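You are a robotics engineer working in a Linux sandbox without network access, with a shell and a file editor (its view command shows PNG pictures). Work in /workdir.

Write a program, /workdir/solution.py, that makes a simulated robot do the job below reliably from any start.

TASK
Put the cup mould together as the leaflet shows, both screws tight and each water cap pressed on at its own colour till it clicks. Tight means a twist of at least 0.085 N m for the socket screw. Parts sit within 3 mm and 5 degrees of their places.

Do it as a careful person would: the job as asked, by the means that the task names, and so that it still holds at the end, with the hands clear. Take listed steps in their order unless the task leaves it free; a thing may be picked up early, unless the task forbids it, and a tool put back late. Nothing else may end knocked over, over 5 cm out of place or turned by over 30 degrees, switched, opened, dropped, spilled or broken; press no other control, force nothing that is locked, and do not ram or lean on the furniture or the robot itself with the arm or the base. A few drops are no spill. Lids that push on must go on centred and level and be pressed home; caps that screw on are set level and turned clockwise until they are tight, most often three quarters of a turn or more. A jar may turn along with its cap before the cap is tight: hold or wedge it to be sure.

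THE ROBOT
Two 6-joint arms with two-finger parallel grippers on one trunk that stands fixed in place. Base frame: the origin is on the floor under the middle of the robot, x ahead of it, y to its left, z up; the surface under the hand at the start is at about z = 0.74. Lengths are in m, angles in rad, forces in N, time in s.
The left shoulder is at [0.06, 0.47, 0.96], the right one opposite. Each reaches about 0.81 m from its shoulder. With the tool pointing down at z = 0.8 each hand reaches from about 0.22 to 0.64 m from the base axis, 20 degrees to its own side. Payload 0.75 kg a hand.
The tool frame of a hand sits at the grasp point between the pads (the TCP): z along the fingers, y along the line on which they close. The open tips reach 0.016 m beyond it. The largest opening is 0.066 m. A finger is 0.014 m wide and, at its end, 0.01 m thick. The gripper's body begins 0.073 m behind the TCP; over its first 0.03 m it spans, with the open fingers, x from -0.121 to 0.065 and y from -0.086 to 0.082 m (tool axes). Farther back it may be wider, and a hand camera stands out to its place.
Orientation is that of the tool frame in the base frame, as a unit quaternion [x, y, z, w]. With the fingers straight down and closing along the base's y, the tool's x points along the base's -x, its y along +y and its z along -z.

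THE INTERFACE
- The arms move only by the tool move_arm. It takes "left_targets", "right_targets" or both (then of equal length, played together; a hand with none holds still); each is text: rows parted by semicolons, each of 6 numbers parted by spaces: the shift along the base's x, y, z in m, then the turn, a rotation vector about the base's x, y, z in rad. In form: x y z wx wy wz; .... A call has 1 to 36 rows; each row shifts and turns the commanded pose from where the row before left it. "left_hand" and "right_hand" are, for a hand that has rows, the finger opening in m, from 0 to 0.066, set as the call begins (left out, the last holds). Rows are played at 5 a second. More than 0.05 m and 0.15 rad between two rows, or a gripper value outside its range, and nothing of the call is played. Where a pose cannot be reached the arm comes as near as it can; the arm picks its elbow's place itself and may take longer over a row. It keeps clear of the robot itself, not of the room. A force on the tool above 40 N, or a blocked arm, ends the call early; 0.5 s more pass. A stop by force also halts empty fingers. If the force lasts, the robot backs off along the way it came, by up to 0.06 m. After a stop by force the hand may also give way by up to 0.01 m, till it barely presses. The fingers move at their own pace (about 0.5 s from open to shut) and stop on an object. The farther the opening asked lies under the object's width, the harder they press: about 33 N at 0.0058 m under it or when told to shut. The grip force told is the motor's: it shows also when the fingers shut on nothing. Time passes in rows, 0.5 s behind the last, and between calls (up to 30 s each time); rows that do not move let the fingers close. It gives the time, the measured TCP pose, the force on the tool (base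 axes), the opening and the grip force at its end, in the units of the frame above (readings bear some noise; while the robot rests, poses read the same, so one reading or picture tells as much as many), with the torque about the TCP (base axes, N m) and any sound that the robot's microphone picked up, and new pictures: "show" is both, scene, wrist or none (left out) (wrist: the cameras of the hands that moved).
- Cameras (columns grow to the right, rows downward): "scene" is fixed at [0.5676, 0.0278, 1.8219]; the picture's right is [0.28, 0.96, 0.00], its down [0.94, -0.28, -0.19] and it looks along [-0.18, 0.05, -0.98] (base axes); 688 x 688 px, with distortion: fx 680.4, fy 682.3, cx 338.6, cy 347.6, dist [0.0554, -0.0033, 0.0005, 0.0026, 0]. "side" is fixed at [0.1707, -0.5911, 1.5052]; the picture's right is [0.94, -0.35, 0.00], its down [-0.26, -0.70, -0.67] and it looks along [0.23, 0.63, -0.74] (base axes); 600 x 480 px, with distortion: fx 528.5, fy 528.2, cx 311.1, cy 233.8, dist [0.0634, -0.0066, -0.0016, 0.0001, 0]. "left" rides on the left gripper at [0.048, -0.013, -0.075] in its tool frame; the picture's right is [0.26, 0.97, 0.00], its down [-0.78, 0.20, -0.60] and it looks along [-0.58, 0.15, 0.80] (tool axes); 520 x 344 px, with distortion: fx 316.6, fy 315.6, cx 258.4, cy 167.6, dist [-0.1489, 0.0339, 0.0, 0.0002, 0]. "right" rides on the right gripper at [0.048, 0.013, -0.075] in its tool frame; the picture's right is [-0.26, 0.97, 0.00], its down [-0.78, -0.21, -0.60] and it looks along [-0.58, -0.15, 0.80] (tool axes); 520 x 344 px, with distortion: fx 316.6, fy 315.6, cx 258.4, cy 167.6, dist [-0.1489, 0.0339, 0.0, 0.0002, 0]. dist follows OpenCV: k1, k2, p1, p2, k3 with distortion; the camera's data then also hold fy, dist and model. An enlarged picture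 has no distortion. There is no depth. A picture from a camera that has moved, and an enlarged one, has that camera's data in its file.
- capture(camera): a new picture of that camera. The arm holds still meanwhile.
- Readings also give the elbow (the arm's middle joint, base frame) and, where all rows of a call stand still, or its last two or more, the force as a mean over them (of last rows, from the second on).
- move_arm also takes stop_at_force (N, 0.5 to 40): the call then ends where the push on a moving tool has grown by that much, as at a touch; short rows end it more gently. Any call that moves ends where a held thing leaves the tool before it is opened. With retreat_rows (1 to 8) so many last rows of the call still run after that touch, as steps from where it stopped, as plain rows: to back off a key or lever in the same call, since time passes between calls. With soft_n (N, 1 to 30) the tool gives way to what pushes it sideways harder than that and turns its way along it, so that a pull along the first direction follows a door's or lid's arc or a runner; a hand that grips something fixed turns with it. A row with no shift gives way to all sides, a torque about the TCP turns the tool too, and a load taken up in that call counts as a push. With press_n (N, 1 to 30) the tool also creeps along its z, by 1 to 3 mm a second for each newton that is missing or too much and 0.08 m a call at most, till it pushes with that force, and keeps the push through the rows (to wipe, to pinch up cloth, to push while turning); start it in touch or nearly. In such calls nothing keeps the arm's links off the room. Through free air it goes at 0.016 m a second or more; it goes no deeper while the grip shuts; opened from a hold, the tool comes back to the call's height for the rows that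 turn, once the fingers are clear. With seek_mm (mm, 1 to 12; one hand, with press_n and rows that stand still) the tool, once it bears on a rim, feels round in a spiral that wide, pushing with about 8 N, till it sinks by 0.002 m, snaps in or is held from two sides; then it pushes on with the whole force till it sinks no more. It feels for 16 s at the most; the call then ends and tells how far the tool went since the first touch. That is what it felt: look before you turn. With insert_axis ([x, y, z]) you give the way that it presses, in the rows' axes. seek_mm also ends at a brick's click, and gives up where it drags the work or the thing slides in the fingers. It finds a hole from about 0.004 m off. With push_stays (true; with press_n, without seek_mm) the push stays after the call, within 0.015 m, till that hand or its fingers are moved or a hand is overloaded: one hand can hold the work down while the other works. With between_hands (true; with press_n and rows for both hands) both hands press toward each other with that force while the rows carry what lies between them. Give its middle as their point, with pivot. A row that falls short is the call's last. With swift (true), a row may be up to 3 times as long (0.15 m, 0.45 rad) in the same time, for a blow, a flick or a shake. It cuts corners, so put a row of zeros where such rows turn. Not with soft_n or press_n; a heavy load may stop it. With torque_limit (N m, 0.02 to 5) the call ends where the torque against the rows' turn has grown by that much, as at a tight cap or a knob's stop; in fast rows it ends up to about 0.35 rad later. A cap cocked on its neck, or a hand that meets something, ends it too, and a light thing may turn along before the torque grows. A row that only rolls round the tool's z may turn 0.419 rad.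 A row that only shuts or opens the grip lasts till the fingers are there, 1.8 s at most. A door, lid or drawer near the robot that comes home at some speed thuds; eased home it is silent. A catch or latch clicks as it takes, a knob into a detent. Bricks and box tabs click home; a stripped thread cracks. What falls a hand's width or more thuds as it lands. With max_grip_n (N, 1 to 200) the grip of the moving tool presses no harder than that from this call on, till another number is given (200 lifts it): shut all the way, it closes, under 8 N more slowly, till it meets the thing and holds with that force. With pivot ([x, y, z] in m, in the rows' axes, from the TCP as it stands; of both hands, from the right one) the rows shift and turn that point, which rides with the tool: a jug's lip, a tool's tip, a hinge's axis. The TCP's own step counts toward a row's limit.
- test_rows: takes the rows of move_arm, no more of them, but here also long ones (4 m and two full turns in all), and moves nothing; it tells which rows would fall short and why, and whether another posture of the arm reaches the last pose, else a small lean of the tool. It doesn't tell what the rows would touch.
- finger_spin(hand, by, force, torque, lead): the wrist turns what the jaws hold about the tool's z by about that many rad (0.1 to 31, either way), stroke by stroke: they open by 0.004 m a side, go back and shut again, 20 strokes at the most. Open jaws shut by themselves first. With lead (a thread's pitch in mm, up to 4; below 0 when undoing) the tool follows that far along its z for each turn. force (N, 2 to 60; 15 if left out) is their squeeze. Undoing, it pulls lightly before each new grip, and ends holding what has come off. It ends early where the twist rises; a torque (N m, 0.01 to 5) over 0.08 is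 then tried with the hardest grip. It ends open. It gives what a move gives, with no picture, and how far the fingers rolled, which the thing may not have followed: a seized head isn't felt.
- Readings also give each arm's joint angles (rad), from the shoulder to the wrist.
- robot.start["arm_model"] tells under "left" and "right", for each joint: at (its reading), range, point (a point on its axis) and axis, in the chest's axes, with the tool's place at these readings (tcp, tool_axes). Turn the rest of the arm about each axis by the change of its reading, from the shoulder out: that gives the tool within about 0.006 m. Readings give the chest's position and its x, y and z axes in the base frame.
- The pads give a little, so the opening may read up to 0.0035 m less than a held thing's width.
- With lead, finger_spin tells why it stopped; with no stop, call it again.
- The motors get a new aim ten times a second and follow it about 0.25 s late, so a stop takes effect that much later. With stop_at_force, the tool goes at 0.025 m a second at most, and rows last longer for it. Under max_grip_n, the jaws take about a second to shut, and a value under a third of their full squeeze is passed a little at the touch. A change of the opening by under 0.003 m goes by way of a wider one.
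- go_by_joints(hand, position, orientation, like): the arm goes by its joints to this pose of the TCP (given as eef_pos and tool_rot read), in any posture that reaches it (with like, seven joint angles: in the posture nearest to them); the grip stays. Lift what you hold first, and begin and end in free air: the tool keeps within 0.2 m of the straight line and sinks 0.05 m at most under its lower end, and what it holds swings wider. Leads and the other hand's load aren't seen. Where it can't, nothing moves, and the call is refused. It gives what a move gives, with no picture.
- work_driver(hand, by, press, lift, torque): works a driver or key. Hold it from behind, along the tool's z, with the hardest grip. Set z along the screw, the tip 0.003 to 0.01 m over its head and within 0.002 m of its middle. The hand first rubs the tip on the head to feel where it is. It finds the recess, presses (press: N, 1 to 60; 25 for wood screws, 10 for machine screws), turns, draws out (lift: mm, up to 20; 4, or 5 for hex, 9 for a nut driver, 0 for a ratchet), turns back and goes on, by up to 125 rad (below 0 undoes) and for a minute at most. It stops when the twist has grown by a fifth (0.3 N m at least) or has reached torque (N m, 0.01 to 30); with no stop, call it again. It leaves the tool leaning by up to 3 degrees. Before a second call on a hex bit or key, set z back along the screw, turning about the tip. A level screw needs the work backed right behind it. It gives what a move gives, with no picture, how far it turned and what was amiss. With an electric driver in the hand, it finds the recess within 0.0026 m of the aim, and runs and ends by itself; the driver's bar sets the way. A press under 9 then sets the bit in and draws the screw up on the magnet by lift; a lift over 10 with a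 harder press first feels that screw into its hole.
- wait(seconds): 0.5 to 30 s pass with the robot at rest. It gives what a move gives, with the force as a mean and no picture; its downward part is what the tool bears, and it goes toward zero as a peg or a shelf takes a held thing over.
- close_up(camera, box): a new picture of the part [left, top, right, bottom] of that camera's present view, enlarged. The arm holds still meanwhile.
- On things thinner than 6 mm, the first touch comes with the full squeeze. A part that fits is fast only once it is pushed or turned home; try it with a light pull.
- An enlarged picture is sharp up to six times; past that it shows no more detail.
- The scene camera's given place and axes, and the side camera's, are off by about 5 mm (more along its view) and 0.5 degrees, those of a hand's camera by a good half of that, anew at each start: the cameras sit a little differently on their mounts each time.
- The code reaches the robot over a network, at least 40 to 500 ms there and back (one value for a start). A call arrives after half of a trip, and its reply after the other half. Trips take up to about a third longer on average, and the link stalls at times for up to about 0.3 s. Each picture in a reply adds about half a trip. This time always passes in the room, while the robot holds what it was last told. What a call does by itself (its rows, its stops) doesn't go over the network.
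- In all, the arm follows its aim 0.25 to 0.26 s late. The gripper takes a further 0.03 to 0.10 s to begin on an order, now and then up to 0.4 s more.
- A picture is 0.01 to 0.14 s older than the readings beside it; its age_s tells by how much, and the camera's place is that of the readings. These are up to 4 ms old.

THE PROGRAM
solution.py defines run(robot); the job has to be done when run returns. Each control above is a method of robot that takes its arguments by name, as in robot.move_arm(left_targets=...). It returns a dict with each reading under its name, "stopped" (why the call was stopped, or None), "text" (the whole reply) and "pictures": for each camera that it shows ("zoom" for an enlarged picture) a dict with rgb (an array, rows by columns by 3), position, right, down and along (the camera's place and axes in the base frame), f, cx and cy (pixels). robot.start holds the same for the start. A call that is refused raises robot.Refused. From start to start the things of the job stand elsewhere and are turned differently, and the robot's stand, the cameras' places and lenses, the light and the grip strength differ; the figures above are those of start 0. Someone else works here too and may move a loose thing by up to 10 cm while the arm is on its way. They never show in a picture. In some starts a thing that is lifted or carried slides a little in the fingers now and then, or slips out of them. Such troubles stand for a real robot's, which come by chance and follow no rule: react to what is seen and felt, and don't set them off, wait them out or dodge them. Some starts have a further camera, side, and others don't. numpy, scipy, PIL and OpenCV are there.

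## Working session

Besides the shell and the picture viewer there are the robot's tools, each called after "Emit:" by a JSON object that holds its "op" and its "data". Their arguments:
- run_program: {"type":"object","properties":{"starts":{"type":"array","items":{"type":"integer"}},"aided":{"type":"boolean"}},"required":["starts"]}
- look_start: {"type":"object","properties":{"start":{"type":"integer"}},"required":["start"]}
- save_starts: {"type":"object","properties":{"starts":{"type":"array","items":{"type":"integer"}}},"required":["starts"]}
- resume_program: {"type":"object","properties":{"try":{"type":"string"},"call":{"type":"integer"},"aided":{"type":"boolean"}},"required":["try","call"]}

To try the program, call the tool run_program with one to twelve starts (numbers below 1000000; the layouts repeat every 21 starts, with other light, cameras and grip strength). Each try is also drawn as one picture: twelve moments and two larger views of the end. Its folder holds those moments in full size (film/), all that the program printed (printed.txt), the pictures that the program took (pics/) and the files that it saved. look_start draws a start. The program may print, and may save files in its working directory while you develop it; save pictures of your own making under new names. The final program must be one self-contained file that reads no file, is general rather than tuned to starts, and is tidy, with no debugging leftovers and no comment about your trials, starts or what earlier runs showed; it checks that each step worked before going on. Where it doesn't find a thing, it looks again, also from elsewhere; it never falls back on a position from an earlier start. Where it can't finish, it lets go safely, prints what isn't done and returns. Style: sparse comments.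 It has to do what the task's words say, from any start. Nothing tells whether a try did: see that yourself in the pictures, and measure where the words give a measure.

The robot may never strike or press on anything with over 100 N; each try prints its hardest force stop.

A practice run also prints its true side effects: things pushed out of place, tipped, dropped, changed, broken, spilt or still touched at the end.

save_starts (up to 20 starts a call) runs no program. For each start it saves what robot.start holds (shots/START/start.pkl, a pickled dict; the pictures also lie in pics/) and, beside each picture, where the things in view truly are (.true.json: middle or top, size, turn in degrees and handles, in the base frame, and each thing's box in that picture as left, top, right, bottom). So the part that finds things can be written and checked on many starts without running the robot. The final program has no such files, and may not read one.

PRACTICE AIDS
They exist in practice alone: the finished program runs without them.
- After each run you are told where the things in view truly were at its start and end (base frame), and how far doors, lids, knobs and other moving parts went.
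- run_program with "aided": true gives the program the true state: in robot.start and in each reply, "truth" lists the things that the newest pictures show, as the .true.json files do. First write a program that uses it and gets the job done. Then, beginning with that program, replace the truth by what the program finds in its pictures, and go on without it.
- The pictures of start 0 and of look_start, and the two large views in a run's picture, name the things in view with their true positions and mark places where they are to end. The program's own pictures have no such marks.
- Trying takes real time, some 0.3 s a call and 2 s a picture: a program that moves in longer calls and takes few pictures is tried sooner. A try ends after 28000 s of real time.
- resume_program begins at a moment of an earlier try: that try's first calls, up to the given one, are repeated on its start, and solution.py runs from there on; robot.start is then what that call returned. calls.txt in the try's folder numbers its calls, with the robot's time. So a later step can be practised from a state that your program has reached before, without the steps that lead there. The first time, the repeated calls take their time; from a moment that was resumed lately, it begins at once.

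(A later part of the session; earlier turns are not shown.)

View /workdir/my/r.png

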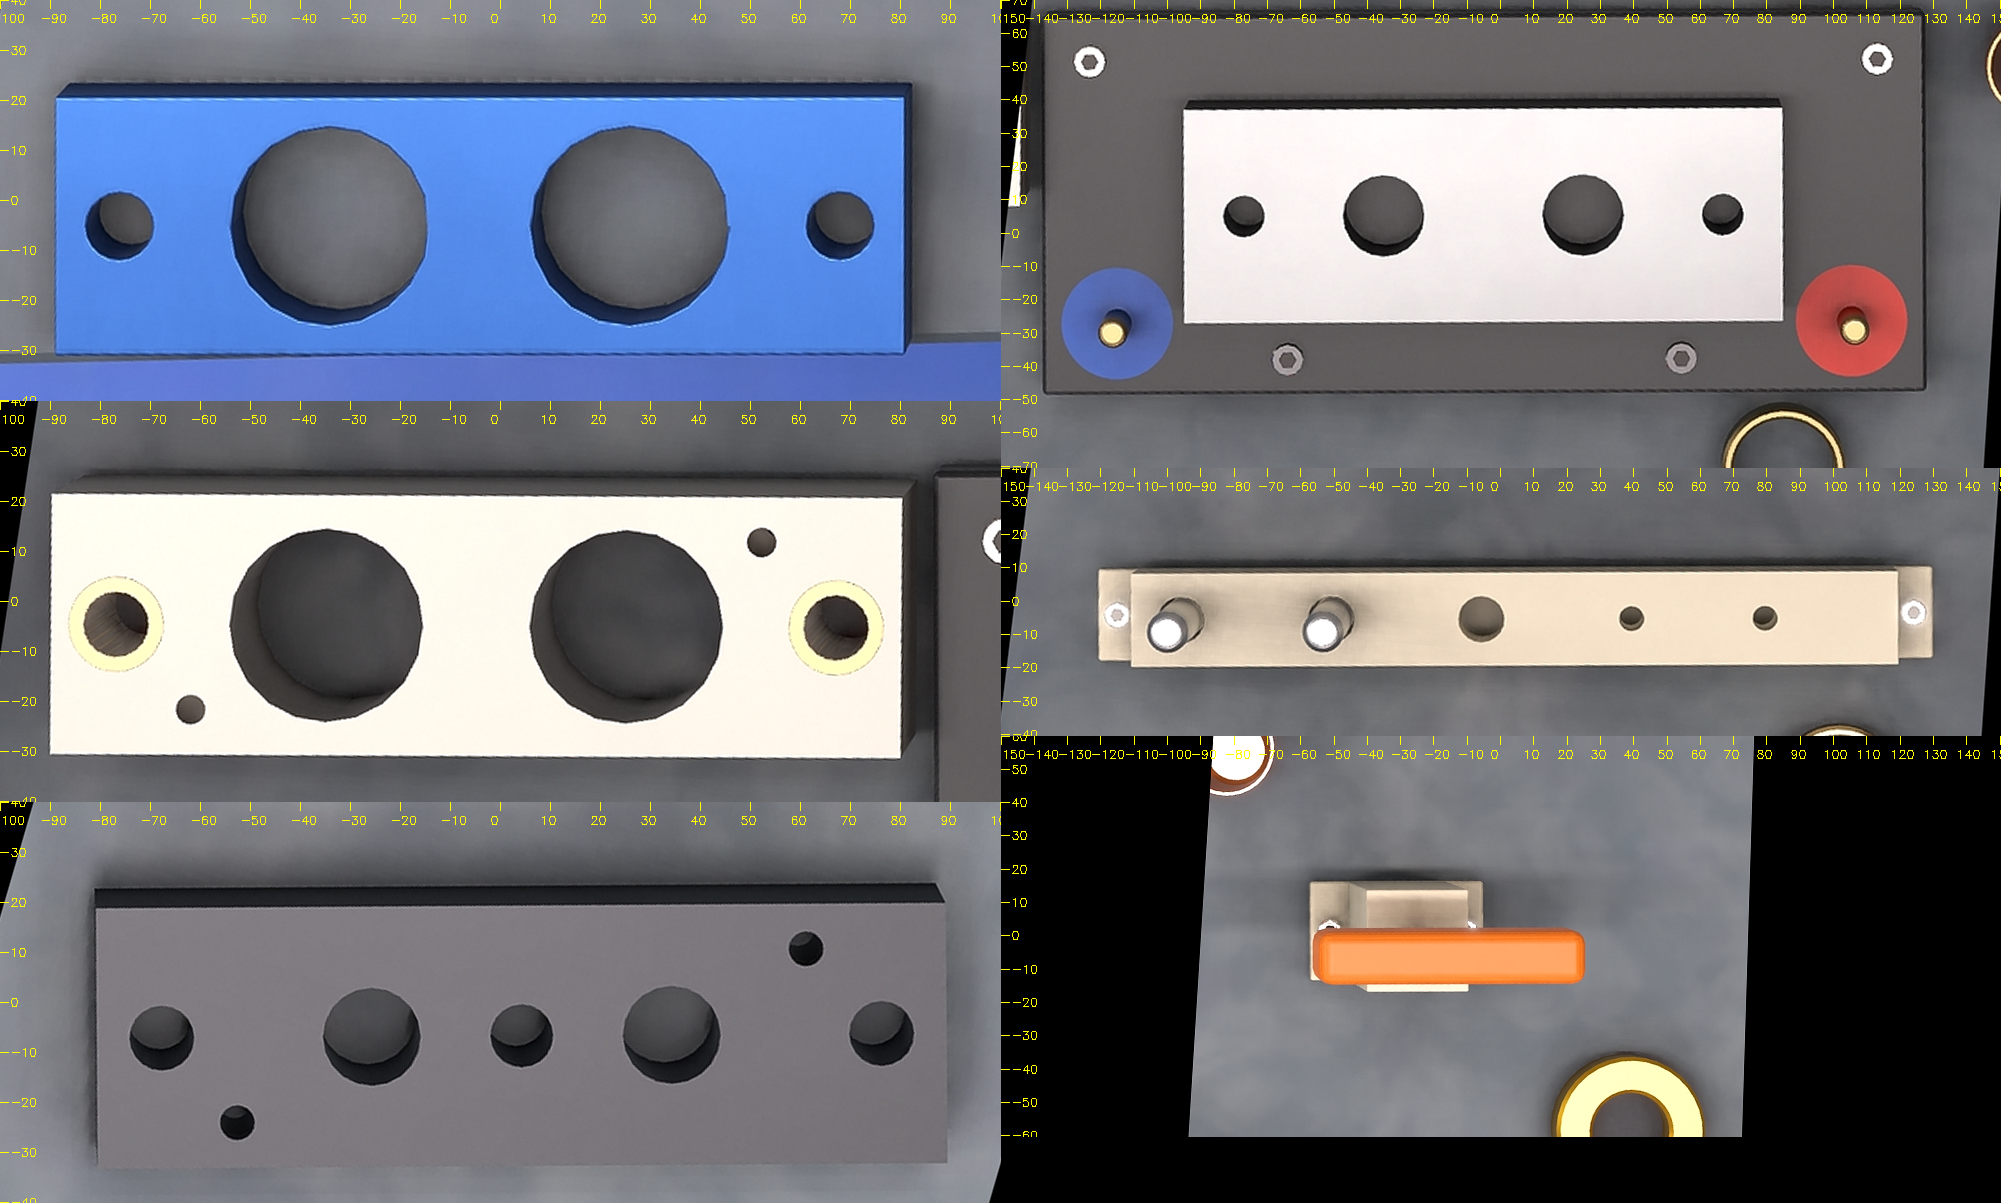

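```bash
cd /workdir; cat > dev/kin0.py <<'E'
import pickle,numpy as np
from scipy.spatial.transform import Rotation as Rot
np.set_printoptions(precision=4,suppress=True,linewidth=160)
for side in ('left','right'):
    A=[];Pp=[];T=[];RR=[]
    for i in range(20):
        s=pickle.load(open(f'shots/{i}/start.pkl','rb')); m=s['arm_model'][side]
        idx=[0,1,3,4,5,6]
        q=np.array(m['at'])[idx]; pts=np.array(m['point'])[idx]; ax=np.array(m['axis'])[idx]; ax/=np.linalg.norm(ax,axis=1)[:,None]
        tcp=np.array(m['tcp']); R=np.array(m['tool_axes']).T
        for j in range(6):
            r=Rot.from_rotvec(-q[j]*ax[j]).as_matrix(); o=pts[j].copy()
            pts[j+1:]=(pts[j+1:]-o)@r.T+o; ax[j+1:]=ax[j+1:]@r.T; tcp=r@(tcp-o)+o; R=r@R
        A.append(ax);Pp.append(pts);T.append(tcp);RR.append(R)
        if i<3: print(np.array(s[side+'_eef_pos'])-np.array(m['tcp'])-[0,0,.96], np.array(s[side+'_joint angles'])-m['at'])
    print(side); print(np.c_[np.mean(A,0),np.mean(Pp,0),np.std(Pp,0)]); print(np.mean(T,0),np.std(T,0)); print(np.mean(RR,0))
E
python3 dev/kin0.py
```

```text
[ 0.0001  0.     -0.0001] [-0.0002 -0.0005  0.      0.0002  0.0009  0.0011 -0.0013]
[0. 0. 0.] [ 0.     -0.0002  0.     -0.0001 -0.0003 -0.0001 -0.001 ]
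[-0.0001  0.0001  0.0001] [-0.0004 -0.0012 -0.0002 -0.0005  0.      0.0008 -0.0003]
left
[[ 0.      0.     -1.      0.06    0.47   -0.048   0.      0.      0.    ]
 [ 0.      1.      0.      0.06    0.47   -0.      0.      0.      0.    ]
 [ 0.      1.      0.      0.1196  0.47    0.3     0.      0.      0.    ]
 [-0.      0.     -1.      0.1196  0.47    0.5     0.      0.      0.    ]
 [ 0.      1.      0.      0.1196  0.47    0.6     0.0001  0.      0.    ]
 [ 0.      0.     -1.      0.1196  0.47    0.7047  0.0001  0.      0.0001]]
[0.1195 0.47   0.7997] [0.0001 0.     0.0001]
[[ 1.      0.0008 -0.0008]
 [-0.0008  1.     -0.    ]
 [ 0.0008  0.      1.    ]]
[-0.0001  0.     -0.0001] [ 0.0001  0.0001  0.      0.      0.0011 -0.0005  0.0007]
[0. 0. 0.] [-0.0008  0.0005  0.     -0.0007 -0.0003  0.0011 -0.0009]
[-0.0001  0.0002  0.0001] [0.0002 0.0011 0.     0.0009 0.0002 0.0003 0.0002]
right
[[ 0.      0.      1.      0.06   -0.47   -0.0481  0.      0.      0.    ]
 [-0.      1.      0.      0.06   -0.47   -0.      0.      0.      0.    ]
 [-0.      1.     -0.      0.1195 -0.47    0.3     0.      0.      0.    ]
 [ 0.     -0.      1.      0.1196 -0.47    0.5     0.      0.      0.    ]
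 [ 0.      1.      0.      0.1195 -0.47    0.6     0.      0.      0.    ]
 [ 0.     -0.      1.      0.1195 -0.47    0.7047  0.0001  0.      0.0001]]
[ 0.1195 -0.47    0.7997] [0.0001 0.     0.0001]
[[ 1.     -0.0008 -0.0008]
 [ 0.0008  1.      0.    ]
 [ 0.0008  0.      1.    ]]
```

```bash
cd /workdir; cat > src/kin.py <<'E'
import numpy as np
from scipy.spatial.transform import Rotation

UP = np.array([0.0, 0.0, 1.0])
SHOULDER = {"left": np.array([0.06, 0.47, 0.96]), "right": np.array([0.06, -0.47, 0.96])}
JOINT_SIGN = {"left": np.array([-1, 1, 1, -1, 1, -1]), "right": np.ones(6)}
ELBOW = np.array([0.05955, 0.0, 0.3])
FOREARM, HAND = 0.3, 0.1997


def rot(v):
    return Rotation.from_rotvec(np.asarray(v, float)).as_matrix()


def rotvec(R):
    return Rotation.from_matrix(R).as_rotvec()


def rz(a):
    c, s = np.cos(a), np.sin(a)
    return np.array([[c, -s, 0], [s, c, 0], [0, 0, 1.0]])


def ry(a):
    c, s = np.cos(a), np.sin(a)
    return np.array([[c, 0, s], [0, 1.0, 0], [-s, 0, c]])


def pose(R=np.eye(3), p=(0, 0, 0)):
    T = np.eye(4)
    T[:3, :3], T[:3, 3] = R, p
    return T


def inv(T):
    return pose(T[:3, :3].T, -T[:3, :3].T @ T[:3, 3])


def apply(T, X):
    return np.asarray(X) @ T[:3, :3].T + T[:3, 3]


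def wrap(a):
    return (a + np.pi) % (2 * np.pi) - np.pi


def chain(side, q):
    """Tool pose, and a point on and the direction of each joint axis."""
    p, R = SHOULDER[side], np.eye(3)
    points, axes = [], []
    links = (None, ELBOW, FOREARM * UP, None, None, HAND * UP)
    for j, link in enumerate(links):
        pitch = j in (1, 2, 4)
        points.append(p)
        axes.append(R[:, 1 if pitch else 2])
        R = R @ (ry if pitch else rz)(q[j])
        if link is not None:
            p = p + R @ link
    return pose(R, p), np.array(points), np.array(axes)


def fk(side, q):
    return chain(side, q)[0]


def jacobian(side, q):
    T, points, axes = chain(side, q)
    return np.vstack([np.cross(axes, T[:3, 3] - points).T, axes.T])


def stretch(side, T):
    return np.linalg.norm(T[:3, 3] - HAND * T[:3, 2] - SHOULDER[side])


def ik(side, T):
    w = T[:3, 3] - HAND * T[:3, 2] - SHOULDER[side]
    upper, bend = np.linalg.norm(ELBOW), np.arctan2(ELBOW[0], ELBOW[2])
    c = (w @ w - upper ** 2 - FOREARM ** 2) / (2 * upper * FOREARM)
    e = np.arccos(np.clip(c, -1, 1))
    q0 = np.arctan2(w[1], w[0])
    q1 = np.arctan2(np.hypot(w[0], w[1]), w[2]) - np.arctan2(FOREARM * np.sin(e), upper + FOREARM * np.cos(e)) - bend
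    q2 = e + bend
    M = (rz(q0) @ ry(q1 + q2)).T @ T[:3, :3]
    return np.array([q0, q1, q2, np.arctan2(M[1, 2], M[0, 2]), np.arccos(np.clip(M[2, 2], -1, 1)),
                     np.arctan2(M[2, 1], -M[2, 0])])


def tool_rot(heading, lean=0.0):
    """Fingers down, the hand camera looking toward heading, the fingers leaning out that way."""
    return rz(heading) @ ry(np.pi - lean)
E
cat > src/exp_common2.py <<'E'
import pickle
np.set_printoptions(precision=4,suppress=True,linewidth=160)
def proj(p,X):
    d=np.array(X)-p['position']; x=d@p['right']/(d@p['along']); y=d@p['down']/(d@p['along'])
    k=p['dist']; r2=x*x+y*y; s=1+k[0]*r2+k[1]*r2*r2
    return p['f']*x*s+p['cx'],p['fy']*y*s+p['cy']
def rows(R): return ";".join(" ".join(f"{v:.6f}" for v in r) for r in R)
class XArm:
    def __init__(s,robot,side):
        s.r=robot; s.side=side; s.last=robot.start; s.cmd=s.T()
    def T(s): return pose(Rotation.from_quat(s.last[s.side+'_tool_rot']).as_matrix(),s.last[s.side+'_eef_pos'])
    def q(s): return np.delete(s.last[s.side+'_joint angles'],2)*JOINT_SIGN[s.side]
    def path(s,Ts,hand=None,**k):
        R=[]
        for T in Ts:
            R.append(np.r_[T[:3,3]-s.cmd[:3,3],rotvec(T[:3,:3]@s.cmd[:3,:3].T)]); s.cmd=T
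        k[s.side+'_targets']=rows(R)
        if hand is not None: k[s.side+'_hand']=hand
        s.last=s.r.move_arm(**k)
        if s.last['stopped']: print('STOP',s.last['stopped'])
        return s.last
    def line(s,T,step=0.04,A=None):
        A=s.cmd if A is None else A
        d=T[:3,3]-A[:3,3]; w=rotvec(T[:3,:3]@A[:3,:3].T)
        n=int(max(1,np.ceil(np.linalg.norm(d)/step),np.ceil(np.linalg.norm(w)/0.13)))
        return [pose(rot(w*t)@A[:3,:3],A[:3,3]+d*t) for t in np.arange(1,n+1)/n]
    def go(s,T,step=0.04,tail=0,**k): return s.path(s.line(T,step)+[T]*tail,**k)
    def err(s): T=s.T(); return np.r_[(T[:3,3]-s.cmd[:3,3])*1000,np.degrees(rotvec(T[:3,:3]@s.cmd[:3,:3].T))].round(2)
    def qerr(s): return ((ik(s.side,s.T())-ik(s.side,s.cmd))*1000).round(1)
    def force(s): return np.array(s.last[s.side+'_contact_force'])
    def tau(s): return (jacobian(s.side,s.q()).T@np.r_[s.force(),s.last[s.side+'_wrist_torque']]).round(2)
def head(side,p): d=np.array(p)-SHOULDER[side]; return np.arctan2(d[1],d[0])
rad=np.radians
E
cat src/kin.py src/exp_common2.py > solution.py; cat >> solution.py <<'E'
def run(robot):
    s=robot.start
    L=XArm(robot,'left'); R=XArm(robot,'right')
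    out={}
    def zoom(name,c,h):
        u,v=proj(s['pictures']['scene'],c)
        r=robot.close_up(camera='scene',box=[int(max(0,u-h)),int(max(0,v-h)),int(min(687,u+h)),int(min(687,v+h))])
        out[name]=r
    R.go(pose(tool_rot(0),[0.25,-0.4,1.05]))
    p=np.array([0.6,0.1,1.15]); h=head('left',p)
    L.go(pose(tool_rot(h,rad(40)),p-[0.1,-0.05,0.1]))
    for i,(roll,w) in enumerate(((0,0.066),(90,0.066),(180,0.066),(90,0.0),(0,0.0))):
        T=pose(tool_rot(h,rad(90))@rz(rad(roll*0.95)),p-[0,0,0.3*0]); 
        L.go(T,hand=w,tail=2); print(L.err(),L.q())
        zoom(('body',i),L.T()[:3,3]-0.09*L.T()[:3,2],135); zoom(('tip',i),L.T()[:3,3]-0.02*L.T()[:3,2],57)
    L.go(pose(tool_rot(h,rad(40)),p-[0.1,-0.05,0.1]))
    for A,p in ((L,[0.4,0.3,0.95]),(R,[0.3,-0.42,0.9])):
        for w in (0.066,0.04,0.015,0.0):
            out[(A.side,w)]=A.go(pose(tool_rot(0),p),hand=w,tail=3,show='wrist')
            if w in(0.04,0.0): out[(A.side,w,'z')]=robot.close_up(camera=A.side,box=[160,110,360,240])
    pickle.dump(out,open('grip.pkl','wb'))
    print(out[('left',0.0,'z')]['text'][-200:],{k:(v.shape if k=='rgb' else v) for k,v in out[('left',0.0,'z')]['pictures']['zoom'].items()})
    out=[]
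    L.go(pose(tool_rot(0),[0.3,0.4,1.0]),hand=0.066)
    for A,sg in ((L,1),(R,-1)):
        for (x,y,z,hd,ln) in ((0.4,0.1,0.93,0,0),(0.38,0.08,0.88,-30,10),(0.45,0.06,0.86,-45,20),(0.46,0.03,0.85,-50,35),(0.46,0.03,0.86,-90,25),(0.44,0.1,0.86,-90,10),(0.3,0.05,0.9,0,10),(0.3,0.15,0.9,-40,25),(0.4,0.0,0.95,-20,15),(0.33,0.1,1.0,-10,0),(0.5,0.15,0.9,-100,10),(0.4,0.1,0.93,0,0)):
            T=pose(tool_rot(sg*rad(hd),rad(ln)),[x,sg*y+0.03*(sg<0)*0,z])
            if stretch(A.side,T)>0.6: print('far',stretch(A.side,T)); 
            r=A.go(T,hand=0.066,tail=2,show='wrist'); print(A.side,round(stretch(A.side,T),3),A.err(),A.qerr(),A.tau())
            out.append((A.side,A.cmd,r))
        A.go(pose(tool_rot(0),[0.3,sg*0.4,1.0]))
    pickle.dump(out,open('views.pkl','wb'))
E
```

```text
(no output)
```

Emit:
{"op": "run_program", "data": {"starts": [9]}}

```text
start 9: the program ran to its end; ended at 97 s after 57 calls; force stops 0; side effects: none; picture: runs/005_start9/film.png
truly, at the start (base frame, m): blue stripper plate middle [0.274, 0.322, 0.745], turned -91.0 degrees; thick cavity plate middle [0.489, 0.255, 0.754], turned -90.0 degrees; black runner plate middle [0.506, 0.412, 0.747], turned -169.0 degrees; guide pillar middle [0.597, 0.13, 0.779], turned -90.0 degrees; copper core middle [0.655, -0.152, 0.767], turned -140.0 degrees; brass stripper ring middle [0.544, -0.068, 0.745], turned 150.0 degrees; steel cavity insert middle [0.414, -0.253, 0.76], turned -169.0 degrees; guide pillar middle [0.597, 0.085, 0.779], turned -90.0 degrees; copper core middle [0.504, -0.137, 0.767], turned 92.0 degrees; brass stripper ring middle [0.378, -0.061, 0.745], turned 53.0 degrees; steel cavity insert middle [0.31, -0.037, 0.76], turned 73.0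 degrees; sprue bush middle [0.391, -0.164, 0.753], turned -53.0 degrees; wide locating ring middle [0.531, -0.284, 0.746], turned 88.0 degrees; socket screw middle [0.656, -0.076, 0.752], turned -54.0 degrees; socket screw middle [0.485, -0.189, 0.752], turned 89.0 degrees; blue water cap middle [0.394, 0.23, 0.753], turned 126.0 degrees
truly, at the end (base frame, m): blue stripper plate middle [0.274, 0.322, 0.745], turned -91.0 degrees; thick cavity plate middle [0.489, 0.255, 0.754], turned -90.0 degrees; black runner plate middle [0.506, 0.412, 0.747], turned -169.0 degrees; guide pillar middle [0.597, 0.13, 0.779], turned -90.0 degrees; copper core middle [0.655, -0.152, 0.767], turned -140.0 degrees; brass stripper ring middle [0.544, -0.068, 0.745], turned 150.0 degrees; steel cavity insert middle [0.414, -0.253, 0.76], turned -169.0 degrees; guide pillar middle [0.597, 0.085, 0.779], turned -90.0 degrees; copper core middle [0.504, -0.137, 0.767], turned 92.0 degrees; brass stripper ring middle [0.378, -0.061, 0.745], turned 53.0 degrees; steel cavity insert middle [0.31, -0.037, 0.76], turned 73.0 degrees; sprue bush middle [0.391, -0.164, 0.753], turned -53.0 degrees; wide locating ring middle [0.531, -0.284, 0.746], turned 88.0 degrees; socket screw middle [0.656, -0.076, 0.752], turned -54.0 degrees; socket screw middle [0.485, -0.189, 0.752], turned 89.0 degrees; blue water cap middle [0.394, 0.23, 0.753], turned 126.0 degrees
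47.5   -52.1    30.76  -64.33 -139.93] [ -117.8   -38.    490.8 -2404.3 -1085.  -1236.1] [-0.33  1.83 -0.37 -0.03  0.25 -0.03]
left 0.487 [  -3.9   -46.4   -41.9    66.27   33.89 -139.68] [-224.5  556.4 -684.8  507.4  615.  2516.1] [ 1.88  0.32  2.01  0.05 -2.11 -0.01]
left 0.341 [  -2.8   -95.8   -39.1    89.36  -17.95 -108.52] [-388.8  574.2 -561.2  707.9  687.9 1580.8] [-0.65 -3.34 -4.42  0.44  1.36 -0.42]
left 0.568 [ -49.6   -31.6   -65.5    78.24   13.31 -127.82] [-292.2  492.2 -538.1  638.8  440.8 2331.1] [ 1.94  0.62  1.32  0.12 -2.04 -0.02]
left 0.517 [ -47.3   -32.9   -72.2    40.25   33.63 -140.9 ] [-341.   345.3 -181.8  528.3  282.4 2242.9] [-1.06 -0.03 -2.21  0.21  2.07 -0.05]
left 0.547 [ -55.6   -34.2   -54.6    29.48  -60.24 -128.68] [ -189.4  -253.5   861.5  1254.5 -1266.4  1137.4] [ 0.14 -0.18  0.34  0.06 -0.26  0.06]
left 0.53 [ -53.4   -30.9   -60.1    33.18   39.82 -139.21] [-313.3  382.  -342.6  503.6  430.1 2250.4] [ 0.98  0.99  2.51 -0.2  -1.93  0.05]
right 0.53 [-3.1  -3.3  -0.8   0.34  0.34  0.11] [ -3.3 -16.7  31.1   8.6 -14.7  -7. ] [-0.11  1.32  3.14  0.    1.84  0.02]
right 0.486 [-2.5  -2.7  -9.5  -0.4   1.22  0.02] [ -4.6  12.1  11.3  15.4  -5.4 -11. ] [-0.42 -0.16 -2.65 -0.12 -1.73  0.04]
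right 0.505 [-5.2  -3.6  -3.   -0.17  1.11  0.19] [ -2.4  -7.7  21.2  18.2   1.9 -13.9] [ 0.74  0.1   2.04  0.12  1.42 -0.04]
right 0.483 [-0.7  -2.4   2.1   0.16  0.93  0.17] [ -7.7  -7.4   2.2  39.2  15.6 -36.1] [-0.18 -1.49 -0.82 -0.06 -0.14 -0.04]
right 0.541 [-4.8  -2.2  -2.2  -0.35  1.74  0.39] [-3.1  3.2  0.3 14.4 27.  -5. ] [ 1.15  0.4   1.81  0.01  1.33 -0.03]
right 0.516 [ -4.1   -1.   -11.9   -0.59   2.58   0.31] [ -4.9  30.9 -14.3  23.5  26.4 -15.2] [-0.    0.04 -2.53  0.25 -2.06  0.05]
right 0.487 [ -4.    -6.5  -12.    -1.19   0.71   0.47] [  0.5   4.8  33.6   1.5 -15.5  -5.9] [ 0.08  1.54  0.75  0.17 -0.24  0.  ]
right 0.341 [-3.   -1.5  -1.6  -0.07  0.75  0.19] [ -1.5  -2.8   6.6  23.4   2.1 -20.8] [ 0.45  0.19 -1.68 -0.06 -0.94 -0.07]
right 0.568 [-0.2  -4.7  -2.    0.04  0.3   0.46] [ -6.8 -18.7  39.4   7.2 -20.6 -12.3] [-1.09  1.38  3.1  -0.21  2.2  -0.03]
right 0.517 [-0.6   2.4  -6.3  -0.52  0.64  0.21] [ 2.5 17.8 -6.3  3.8  2.4 -1.5] [ 0.06  0.02 -2.37 -0.01 -2.04  0.01]
right 0.547 [-5.2  -3.2  -1.1  -0.31  1.94  0.19] [-4.9  1.8  1.  13.1 30.1 -5.9] [ 0.78  1.3   2.97 -0.07  2.04  0.  ]
right 0.53 [ -2.    -2.6  -13.    -0.57   1.26   0.23] [ -4.3  14.5  19.7   9.5 -11.8 -10.2] [-0.12  0.45 -1.37  0.02 -1.3   0.01]
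```

```bash
cd /workdir; head -12 runs/005_start9/printed.txt | cut -c1-400; python3 -c "
import pickle,cv2,numpy as np
z=pickle.load(open('runs/005_start9/grip.pkl','rb'))
ims=[cv2.resize(z[(k,i)]['pictures']['zoom']['rgb'],(400,400),interpolation=cv2.INTER_AREA) for k in ('body','tip') for i in range(5)]
a=np.vstack([np.hstack(ims[:5]),np.hstack(ims[5:])])
ims=[cv2.resize(z[('right',w)]['pictures']['right']['rgb'],(500,330)) for w in (0.066,0.04,0.015,0.0)]
cv2.imwrite('my/z.png',np.vstack([a,np.hstack(ims)])[...,::-1])
"
```

```text
[-28.9   11.7  -32.3    7.98  11.48  -0.74] [-0.611  0.272  1.524 -0.187  0.021  0.188]
[-28.    11.1  -31.2  -62.18  56.69   9.4 ] [-0.611  0.274  1.52  -0.195  0.014  0.225]
[ -27.8    11.3   -31.2  -136.06   96.91   19.78] [-0.611  0.274  1.52  -0.188  0.014  0.239]
[ -25.8    12.3   -24.8  -128.01  109.14    0.25] [-0.515  0.312  1.588 -2.353  0.421  0.96 ]
[ -23.2    14.8   -25.1  -137.17   95.49  -16.77] [-0.586  0.365  1.665 -3.06   0.658  0.14 ]
2.54 times; it has an f, cx and cy of its own {'position': array([0.4074, 0.318 , 1.0072]), 'right': array([ 0.0474, -0.9985,  0.0264]), 'down': array([-0.9028, -0.0316,  0.4289]), 'along': array([-0.4275, -0.0442, -0.9029]), 'f': 804.4, 'cx': 255.6, 'cy': 153.7, 'age_s': 0.041, 'rgb': (347, 520, 3)}
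left 0.53 [-20.9    7.3  -32.1  -17.07  -2.7  167.17] [ -91.1 -112.2  314.4  192.1 -311.2 3177.7] [-0.04  0.61  2.38 -0.26 -1.35 -0.03]
left 0.486 [-20.6    6.4  -37.8  -40.05  20.25 162.32] [ -66.3  -64.7  296.1  207.4 -378.5 3108.5] [-0.39  0.55 -1.33  0.12  0.9   0.11]
left 0.505 [-23.4    8.1  -32.9  -52.54  50.   152.15] [  -29.1   -75.7   332.2    76.5  -446.1 -3038.2] [-0.46  0.29  1.98 -0.02 -1.09  0.04]
left 0.483 [-18.9    4.   -28.7  -72.66  82.73 127.04] [  -25.8    -7.9   252.3 -2819.   -381.1  -131.5] [-0.37 -1.04 -0.93  0.11  0.27  0.11]
left 0.541 [ -19.2     4.    -39.     35.85  -87.73 -128.34] [ -121.8  -147.9   618.2 -2446.   -944.  -1094.7] [-0.84 -0.94 -0.79 -0.07  0.26 -0.08]
left 0.516 [  -7.1   -47.5   -52.1    30.76  -64.33 -139.93] [ -117.8   -38.    490.8 -2404.3 -1085.  -1236.1] [-0.33  1.83 -0.37 -0.03  0.25 -0.03]
```

View /workdir/my/z.png

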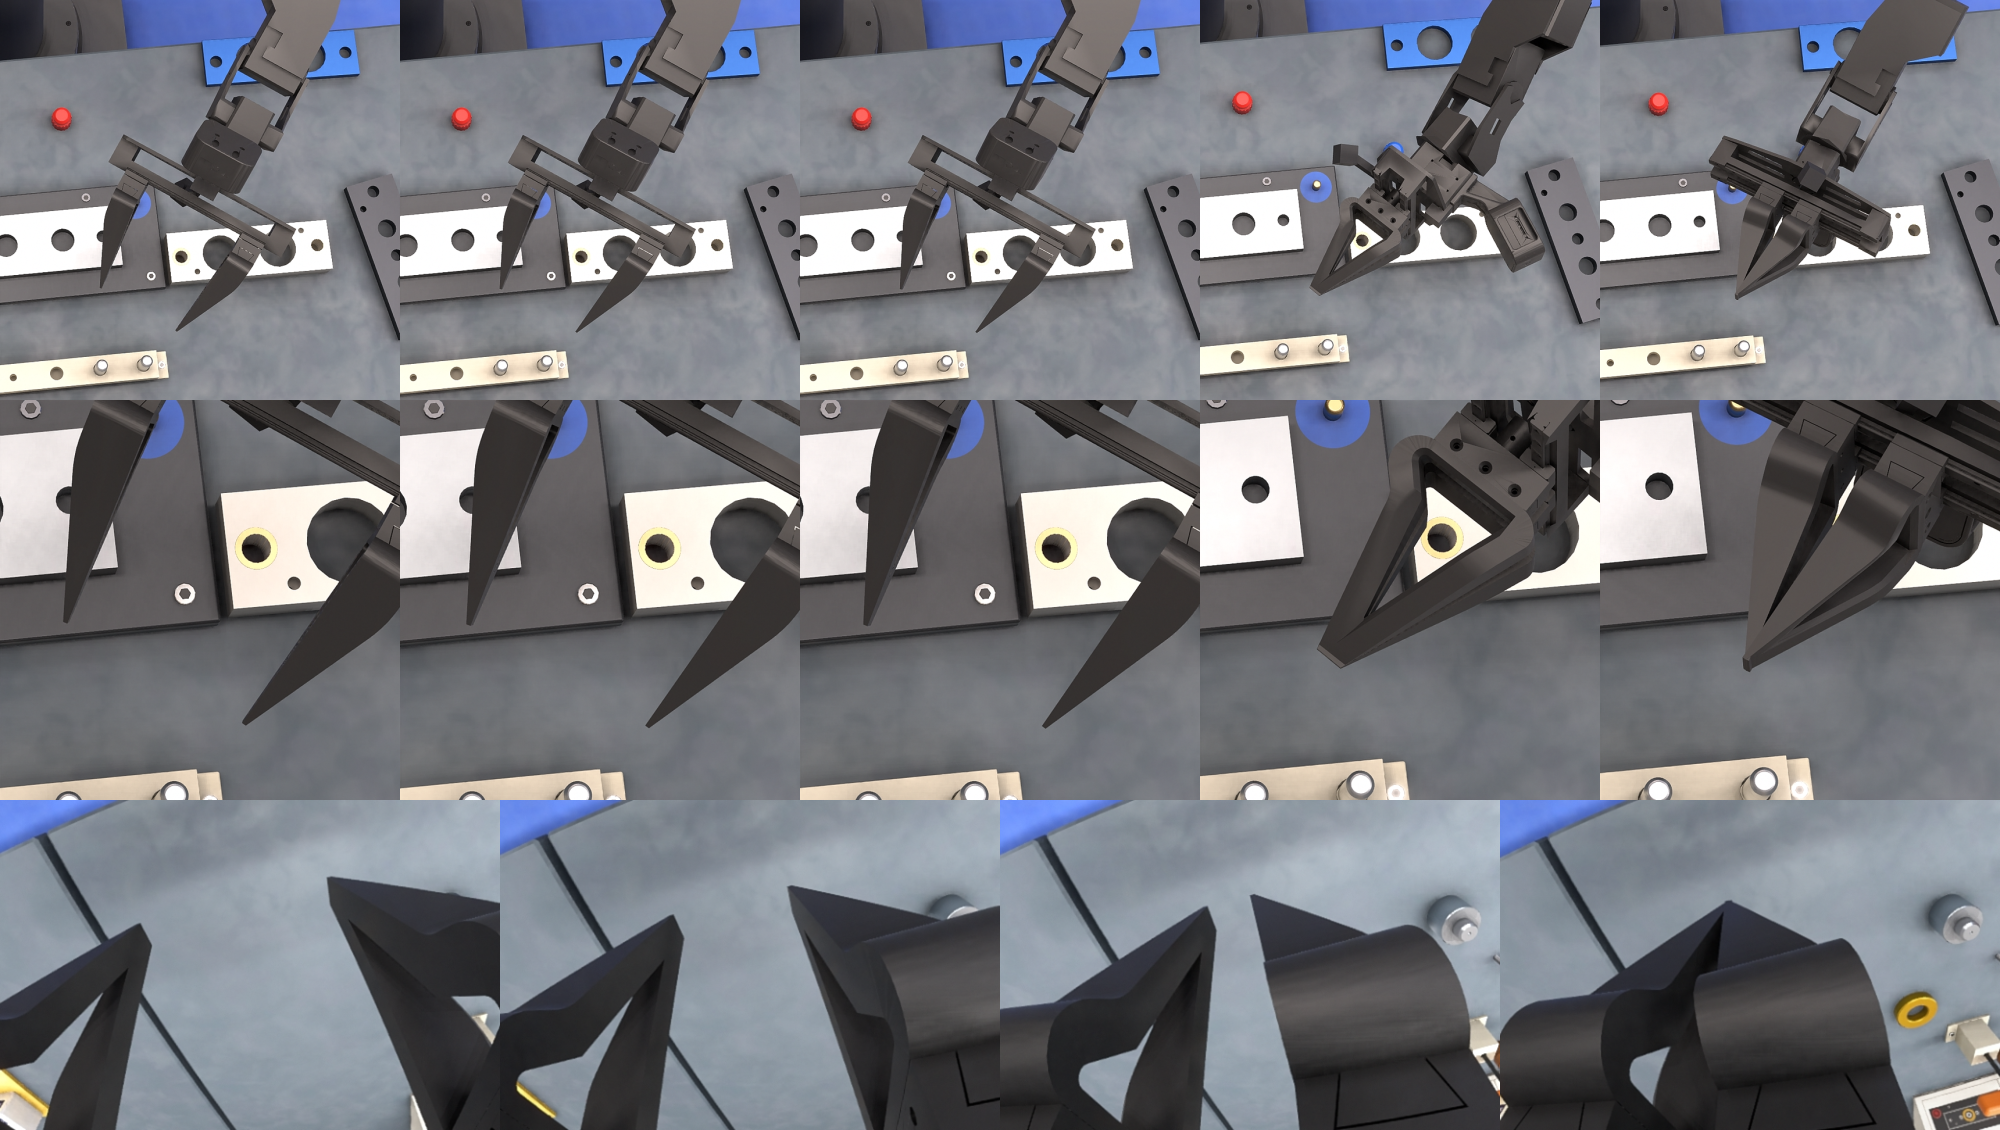

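```bash
cd /workdir; cat > src/shapes.py <<'E'


MM = 0.001
TABLE = 0.74


def circle(r, z, step, centre=(0, 0)):
    a = np.linspace(0, 2 * np.pi, max(12, int(2 * np.pi * r / step)), endpoint=False)
    c, s = np.cos(a), np.sin(a)
    return np.c_[centre[0] + r * c, centre[1] + r * s, z + 0 * a, -s, c, 0 * a]


def segment(a, b, step):
    a, b = np.asarray(a, float), np.asarray(b, float)
    length = np.linalg.norm(b - a)
    n = max(1, int(length / step))
    t = (np.arange(n) + 0.5)[:, None] / n
    return np.c_[a + t * (b - a), np.tile((b - a) / length, (n, 1))]


class Turned:
    """A body of revolution: its profile as (radius, height) in mm, and circles drawn on it."""

    def __init__(self, profile, marks=(), at=(0, 0, 0)):
        self.profile = np.array(profile, float) * MM
        self.marks = np.array(marks, float).reshape(-1, 2) * MM
        self.at = np.array(at, float) * MM
        r, z = self.profile[:, 0].max(), self.profile[:, 1]
        self.lo, self.hi = self.at + [-r, -r, z.min()], self.at + [r, r, z.max()]
        a, b = self.profile[:-1], self.profile[1:]
        d = (b - a) / np.linalg.norm(b - a, axis=1)[:, None]
        inward = 0.12 * MM * np.c_[-d[:, 1], d[:, 0]]
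        self.walls = a + inward + 0.12 * MM * d, b + inward - 0.12 * MM * d

    def curves(self, eye, step):
        eye = eye - self.at
        rims = np.vstack([self.profile[:-1], self.marks])
        out = [circle(r, z, step) for r, z in rims if r > 0]
        rho, phi = np.hypot(eye[0], eye[1]), np.arctan2(eye[1], eye[0])
        for (r0, z0), (r1, z1) in zip(self.profile[:-1], self.profile[1:]):
            if z1 - z0 < 2.5 * MM:
                continue
            c = (r0 + (r1 - r0) * (eye[2] - z0) / (z1 - z0)) / (rho + 1e-9)
            for a in (phi + np.arccos(c), phi - np.arccos(c)) if abs(c) < 1 else ():
                u = np.array([np.cos(a), np.sin(a), 0])
                out.append(segment(r0 * u + z0 * UP, r1 * u + z1 * UP, step))
        return [c + np.r_[self.at, 0, 0, 0] for c in out]

    def hides(self, P, eye):
        P, D = P - self.at, eye - P
        a, b = self.walls
        dz = np.where(np.abs(D[:, 2:]) < 1e-9, 1e-9, D[:, 2:])
        t0, t1 = (a[:, 1] - P[:, 2:]) / dz, (b[:, 1] - a[:, 1]) / dz
        x0, y0 = P[:, :1] + t0 * D[:, :1], P[:, 1:2] + t0 * D[:, 1:2]
        x1, y1, dr = t1 * D[:, :1], t1 * D[:, 1:2], b[:, 0] - a[:, 0]
        A = x1 * x1 + y1 * y1 - dr * dr + 1e-18
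        B = x0 * x1 + y0 * y1 - a[:, 0] * dr
        disc = B * B - A * (x0 * x0 + y0 * y0 - a[:, 0] ** 2)
        hit = np.zeros(len(P), bool)
        for sign in (1, -1):
            s = (-B + sign * np.sqrt(np.abs(disc))) / A
            t = t0 + s * t1
            hit |= ((disc > 0) & (s >= 0) & (s <= 1) & (t > 0) & (t < 1)).any(1)
        return hit


class Hull:
    """A convex body given by its corners in mm, with the edges that show and upright holes (x, y, diameter)."""

    def __init__(self, corners, lines=(), holes=(), marks=()):
        corners = np.array(corners, float) * MM
        self.planes = np.unique(ConvexHull(corners).equations.round(9), axis=0)
        self.lo, self.hi = corners.min(0), corners.max(0)
        self.lines = np.array(lines, float).reshape(-1, 2, 3) * MM
        self.holes = np.array(holes, float).reshape(-1, 3) * MM
        self.marks = np.array(marks, float).reshape(-1, 3) * MM

    def curves(self, eye, step):
        out = [segment(a, b, step) for a, b in self.lines]
        return out + [circle(d / 2, self.hi[2], step, (x, y)) for x, y, d in np.vstack([self.holes, self.marks])]

    def hides(self, P, eye):
        D = eye - P
        depth, rate = P @ self.planes[:, :3].T + self.planes[:, 3] + 0.15 * MM, D @ self.planes[:, :3].T
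        t = -depth / np.where(np.abs(rate) < 1e-12, 1e-12, rate)
        t0 = np.maximum(np.where(rate < 0, t, 0).max(1), 0)
        t1 = np.minimum(np.where(rate >= 0, t, 1).min(1), 1)
        hit = t0 < t1
        A, B = (P + t0[:, None] * D)[:, :2], (P + t1[:, None] * D)[:, :2]
        for x, y, d in self.holes:
            hit &= np.maximum(np.hypot(*(A - (x, y)).T), np.hypot(*(B - (x, y)).T)) > d / 2 + 0.15 * MM
        return hit


def slab(length, width, z0, z1, holes=(), marks=(), at=(0, 0), foot=True):
    ring = [(at[0] + sx * length / 2, at[1] + sy * width / 2) for sx, sy in ((1, 1), (-1, 1), (-1, -1), (1, -1))]
    top, bottom = [(*p, z1) for p in ring], [(*p, z0) for p in ring]
    lines = [(top[i - 1], top[i]) for i in range(4)]
    if foot:
        lines += [(bottom[i - 1], bottom[i]) for i in range(4)] + list(zip(top, bottom))
    return Hull(top + bottom, lines, holes, marks)


def pair(x, y, d):
    return [(x, y, d), (-x, -y, d)]


def solid(*profile):
    return [(0, profile[0][1]), *profile, (0, profile[-1][1])]


E
cat > src/parts.py <<'E'
SCREW_HOLE = (57, 17)
NIPPLE = (112, -34)
SHAPES = {
    "core": [Turned(solid((10.5, 0), (12, 1.5), (12, 16), (15, 16), (15, 26), (14, 26), (10, 52), (8.5, 54)))],
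    "ring": [Turned([(16.5, 0), (18, 0), (19, 1), (19, 9), (18, 10), (16.5, 10), (15.3, 9), (15.3, 1), (16.5, 0)])],
    "pillar": [Turned(solid((4.5, 0), (6, 1.5), (6, 68), (4.3, 70)))],
    "insert": [Turned(solid((17.5, 0), (19, 1.5), (19, 27.4), (18.4, 28), (9, 28), (9, 38), (7.2, 40)))],
    "screw": [Turned(solid((2.3, 0), (3, 0.7), (3, 18), (5, 18), (5, 23.5), (4.5, 24)), [(2.8, 24)])],
    "bush": [Turned(solid((4.8, 0), (6, 1.2), (6, 13.5), (12, 13.5), (12, 24.3), (10.8, 25.5)), [(3, 25.5)])],
    "collar": [Turned([(13.3, 0), (23, 0), (24, 1), (24, 11), (23, 12), (13.3, 12), (12.3, 11), (12.3, 1), (13.3, 0)])],
    "cap": [Turned(solid((10.3, 0), (10.3, 16), (9, 16), (9, 24), (6.5, 27)))],
    "stripper": [slab(170, 52, 0, 10, pair(72, 0, 13.6) + pair(30, 0, 39.6))],
    "cavity": [slab(170, 52, 0, 28, pair(72, 0, 13) + pair(30, 0, 38.6) + pair(*SCREW_HOLE, 6))],
    "runner": [slab(170, 52, 0, 14, pair(72, 0, 12.8) + pair(30, 0, 19.4) + pair(*SCREW_HOLE, 6.8) + [(0, 0, 12.6)])],
    "base": [slab(180, 64, 12, 32, pair(72, 0, 12.4) + pair(30, 0, 24.4), foot=False),
             slab(270, 116, 0, 12, marks=[(s * NIPPLE[0], NIPPLE[1], 34) for s in (1, -1)], foot=False),
             *[Turned(solid((4, 12), (4, 27), (3, 28)), at=(s * NIPPLE[0], NIPPLE[1], 0)) for s in (1, -1)]],
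    "rack": [slab(230, 28, 0, 22, [(-95, 0, 13.5), (-50, 0, 13.5), (-10, 0, 13.5), (35, 0, 7), (75, 0, 7)], foot=False)],
}


E
cat > src/vision.py <<'E'
class View:
    """A picture with its lens; T is the camera's pose in the base frame."""

    def __init__(self, picture):
        self.rgb = picture["rgb"]
        self.h, self.w = self.rgb.shape[:2]
        self.img = np.sqrt(cv2.GaussianBlur(self.rgb.astype(np.float32), (0, 0), 0.6) + 8) * 16
        self.f = np.array([picture["f"], picture.get("fy", picture["f"])])
        self.c = np.array([picture["cx"], picture["cy"]])
        self.dist = picture.get("dist", np.zeros(5))
        axes = np.c_[picture["right"], picture["down"], picture["along"]]
        self.T = pose(Rotation.from_matrix(axes).as_matrix(), picture["position"])

    def pixels(self, X):
        """Pixels of points given in the camera's own frame."""
        xy = X[..., :2] / np.maximum(X[..., 2:], 1e-4)
        x, y = xy[..., :1], xy[..., 1:]
        r2 = np.minimum(x * x + y * y, 2.0)
        k1, k2, p1, p2 = self.dist[:4]
        shear = np.concatenate([2 * p1 * x * y + p2 * (r2 + 2 * x * x), p1 * (r2 + 2 * y * y) + 2 * p2 * x * y], -1)
        return (xy * (1 + k1 * r2 + k2 * r2 * r2) + shear) * self.f + self.c

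    def project(self, X):
        return self.pixels(apply(inv(self.T), X))

    def within(self, uv, margin=3):
        return ((uv > margin) & (uv < (self.w - 1 - margin, self.h - 1 - margin))).all(-1)

    def sample(self, uv, img=None):
        uv = uv.astype(np.float32)
        return cv2.remap(self.img if img is None else img, uv[..., 0], uv[..., 1], cv2.INTER_LINEAR,
                         borderMode=cv2.BORDER_REPLICATE)


def hidden(X, eye, bodies):
    """Which of the points X the bodies, (solids, pose) pairs, hide from the eye."""
    out = np.zeros(len(X), bool)
    D = eye - X
    for solids, T in bodies:
        back = inv(T)
        for s in solids:
            C = apply(T, (s.lo + s.hi) / 2) - X
            t = np.clip((C * D).sum(1) / (D * D).sum(1), 0, 1)
            near = ~out & (((C - t[:, None] * D) ** 2).sum(1) < ((s.hi - s.lo) ** 2).sum() / 4)
            if near.any():
                out[near] = s.hides(apply(back, X[near]), apply(back, eye))
    return out


def outline(view, solids, T, others=(), spacing=4.0, margin=3):
    """Points and directions, in the body's own frame, of the edges that the camera sees."""
    eye = view.T[:3, 3]
    own = apply(inv(T), eye)
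    E = np.vstack([c for s in solids
                   for c in s.curves(own, spacing * np.linalg.norm(own - (s.lo + s.hi) / 2) / view.f[0])])
    X = apply(T, E[:, :3])
    seen = view.within(view.project(X), margin) & (apply(inv(view.T), X)[:, 2] > 0.01)
    seen[seen] = ~hidden(X[seen], eye, [(solids, T), *others])
    return E[seen]


def pixels_and_normals(view, E, T):
    C = inv(view.T) @ T
    uv = view.pixels(apply(C, E[:, :3]))
    d = view.pixels(apply(C, E[:, :3] + 1e-4 * E[:, 3:])) - uv
    d /= np.linalg.norm(d, axis=1)[:, None] + 1e-12
    return uv, np.c_[-d[:, 1], d[:, 0]]


def edge_profiles(view, uv, n, reach):
    """Edge strength across each outline point, from -reach to reach in half pixels."""
    s = np.arange(-2 * reach - 2, 2 * reach + 3) / 2
    line = uv[:, None] + s[None, :, None] * n[:, None]
    t = 1.5 * np.c_[n[:, 1], -n[:, 0]][:, None]
    a, b, c = view.sample(line - t), view.sample(line), view.sample(line + t)
    across = np.linalg.norm((a + b + c)[:, 2:] - (a + b + c)[:, :-2], axis=2) / 3
    along = np.linalg.norm(c - a, axis=2)[:, 1:-1] / 3
    return np.maximum(across - along, 0), s[1:-1]


def nearest_edges(view, uv, n, reach):
    """Signed distance to the likeliest edge from each point, and how clear that edge is (0 to 1)."""
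    g, s = edge_profiles(view, uv, n, reach)
    mid = g[:, 1:-1]
    clear = mid / (mid + 8)
    merit = np.where((mid >= g[:, :-2]) & (mid > g[:, 2:]) & (mid > 2), clear, 0)
    merit = merit * np.exp(-(s[1:-1] / (0.8 * reach)) ** 2)
    i, k = np.arange(len(uv)), merit.argmax(1)
    a, b, c = g[i, k], g[i, k + 1], g[i, k + 2]
    fine = np.clip(0.5 * (a - c) / np.minimum(a - 2 * b + c, -1e-6), -0.5, 0.5)
    return s[k + 1] + fine / 2, np.where(merit[i, k] > 0, clear[i, k], 0)


E
cat > dev/head.py <<'E'
import cv2
from scipy.spatial import ConvexHull
E
cat > dev/geo.py <<'E'
import pickle,sys
exec(''.join(open(f).read() for f in ('dev/head.py','src/kin.py','src/shapes.py','src/parts.py','src/vision.py')))
np.set_printoptions(precision=4,suppress=True,linewidth=160)
def fitgen(view,solids,T,basis,others=(),reaches=(12,8,5,3,2,2,2)):
    for reach in reaches:
        E=outline(view,solids,T,others,3); uv,n=pixels_and_normals(view,E,T); d,w=nearest_edges(view,uv,n,reach)
        def mv(x): return pose(rot(x[3:])@T[:3,:3],T[:3,3]+x[:3])
        J=np.stack([((pixels_and_normals(view,E,mv(np.eye(6)[b]*1e-5))[0]-uv)*n).sum(1)/1e-5 for b in basis],1)
        x=np.zeros(len(basis))
        for it in range(5):
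            ww=w/(1+((d-J@x)/(reach/4))**2); x=np.linalg.lstsq(J*np.sqrt(ww)[:,None],d*np.sqrt(ww),rcond=None)[0]
        X=np.zeros(6); X[list(basis)]=x; T=mv(X)
    return T
def coarse(view,solids,T,R=60,others=()):
    E=outline(view,solids,T,others,4); uv,n=pixels_and_normals(view,E,T)
    gx=cv2.Sobel(view.img,-1,1,0)/8; gy=cv2.Sobel(view.img,-1,0,1)/8
    S=np.zeros((2*R+1,2*R+1)); maps={}
    for (u,v),m in zip(uv.round().astype(int),n):
        b=int(round(np.arctan2(m[1],m[0])/np.pi*8))%8
        if b not in maps:
            c,s=np.cos(b*np.pi/8),np.sin(b*np.pi/8); r=np.maximum(np.linalg.norm(gx*c+gy*s,axis=2)-np.linalg.norm(gx*s-gy*c,axis=2),0)
            maps[b]=np.pad(cv2.GaussianBlur(r/(r+6),(0,0),1.5),R)
        S+=maps[b][v:v+2*R+1,u:u+2*R+1]
    j,i=np.unravel_index(S.argmax(),S.shape)
    return np.array([i-R,j-R])
def shift_plane(view,T,duv):
    p=T[:3,3]; J=np.stack([(view.project(p+e*1e-4)-view.project(p))/1e-4 for e in np.eye(3)[:2]],1)
    return pose(T[:3,:3],p+np.r_[np.linalg.solve(J,duv),0])
def draw(view,items,scale=1,crop=None,others=()):
    im=cv2.resize(view.rgb,None,fx=scale,fy=scale,interpolation=cv2.INTER_CUBIC)
    for k,(solids,T) in enumerate(items):
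        E=outline(view,solids,T,[b for j,b in enumerate(items) if j!=k]+list(others),4/scale); uv=pixels_and_normals(view,E,T)[0]
        for u,v in (uv+.5)*scale-.5: cv2.circle(im,(int(u*16),int(v*16)),12,(0,255,0),-1,cv2.LINE_AA,4)
    if crop is not None:
        (u,v),h=crop; u,v=int(u*scale),int(v*scale); im=np.pad(im,((h,h),(h,h),(0,0)))[v:v+2*h,u:u+2*h]
    return im
NAME={'copper core':'core','brass stripper ring':'ring','guide pillar':'pillar','steel cavity insert':'insert','socket screw':'screw','sprue bush':'bush','wide locating ring':'collar','blue water cap':'cap','blue stripper plate':'stripper','thick cavity plate':'cavity','black runner plate':'runner'}
E
cat > dev/g1.py <<'E'
exec(open('dev/geo.py').read())
z=pickle.load(open('runs/003_start12/zooms.pkl','rb'))
ims=[]
for (i,n),(c,p) in z.items():
    if i not in (3,4,5,6,11,12,13,15): continue
    v=View(p); S=SHAPES[NAME[n]]; T=pose(p=[c[0],c[1],.744 if i==3 else .74])
    T=shift_plane(v,T,coarse(v,S,T,130)); T=fitgen(v,S,T,(0,1))
    print(n,(T[:3,3]-c)[:2]*1000)
    mid=v.project(T[:3,3]+UP*S[0].hi[2]/2); ext=np.ptp(pixels_and_normals(v,outline(v,S,T),T)[0],axis=0).max()
    ims.append(draw(v,[(S,T)],470/ext,(mid,250)))
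cv2.imwrite('my/z.png',np.vstack([np.hstack(ims[:4]),np.hstack(ims[4:])])[...,::-1])
E
python3 dev/g1.py
```

```text
guide pillar [18.4314 10.1339]
copper core [17.3407  6.5593]
brass stripper ring [14.8901  6.4461]
steel cavity insert [15.2006  6.3454]
sprue bush [16.1018 10.6464]
wide locating ring [16.0094  9.1085]
socket screw [18.0812  8.6341]
blue water cap [16.9246 10.9274]
```

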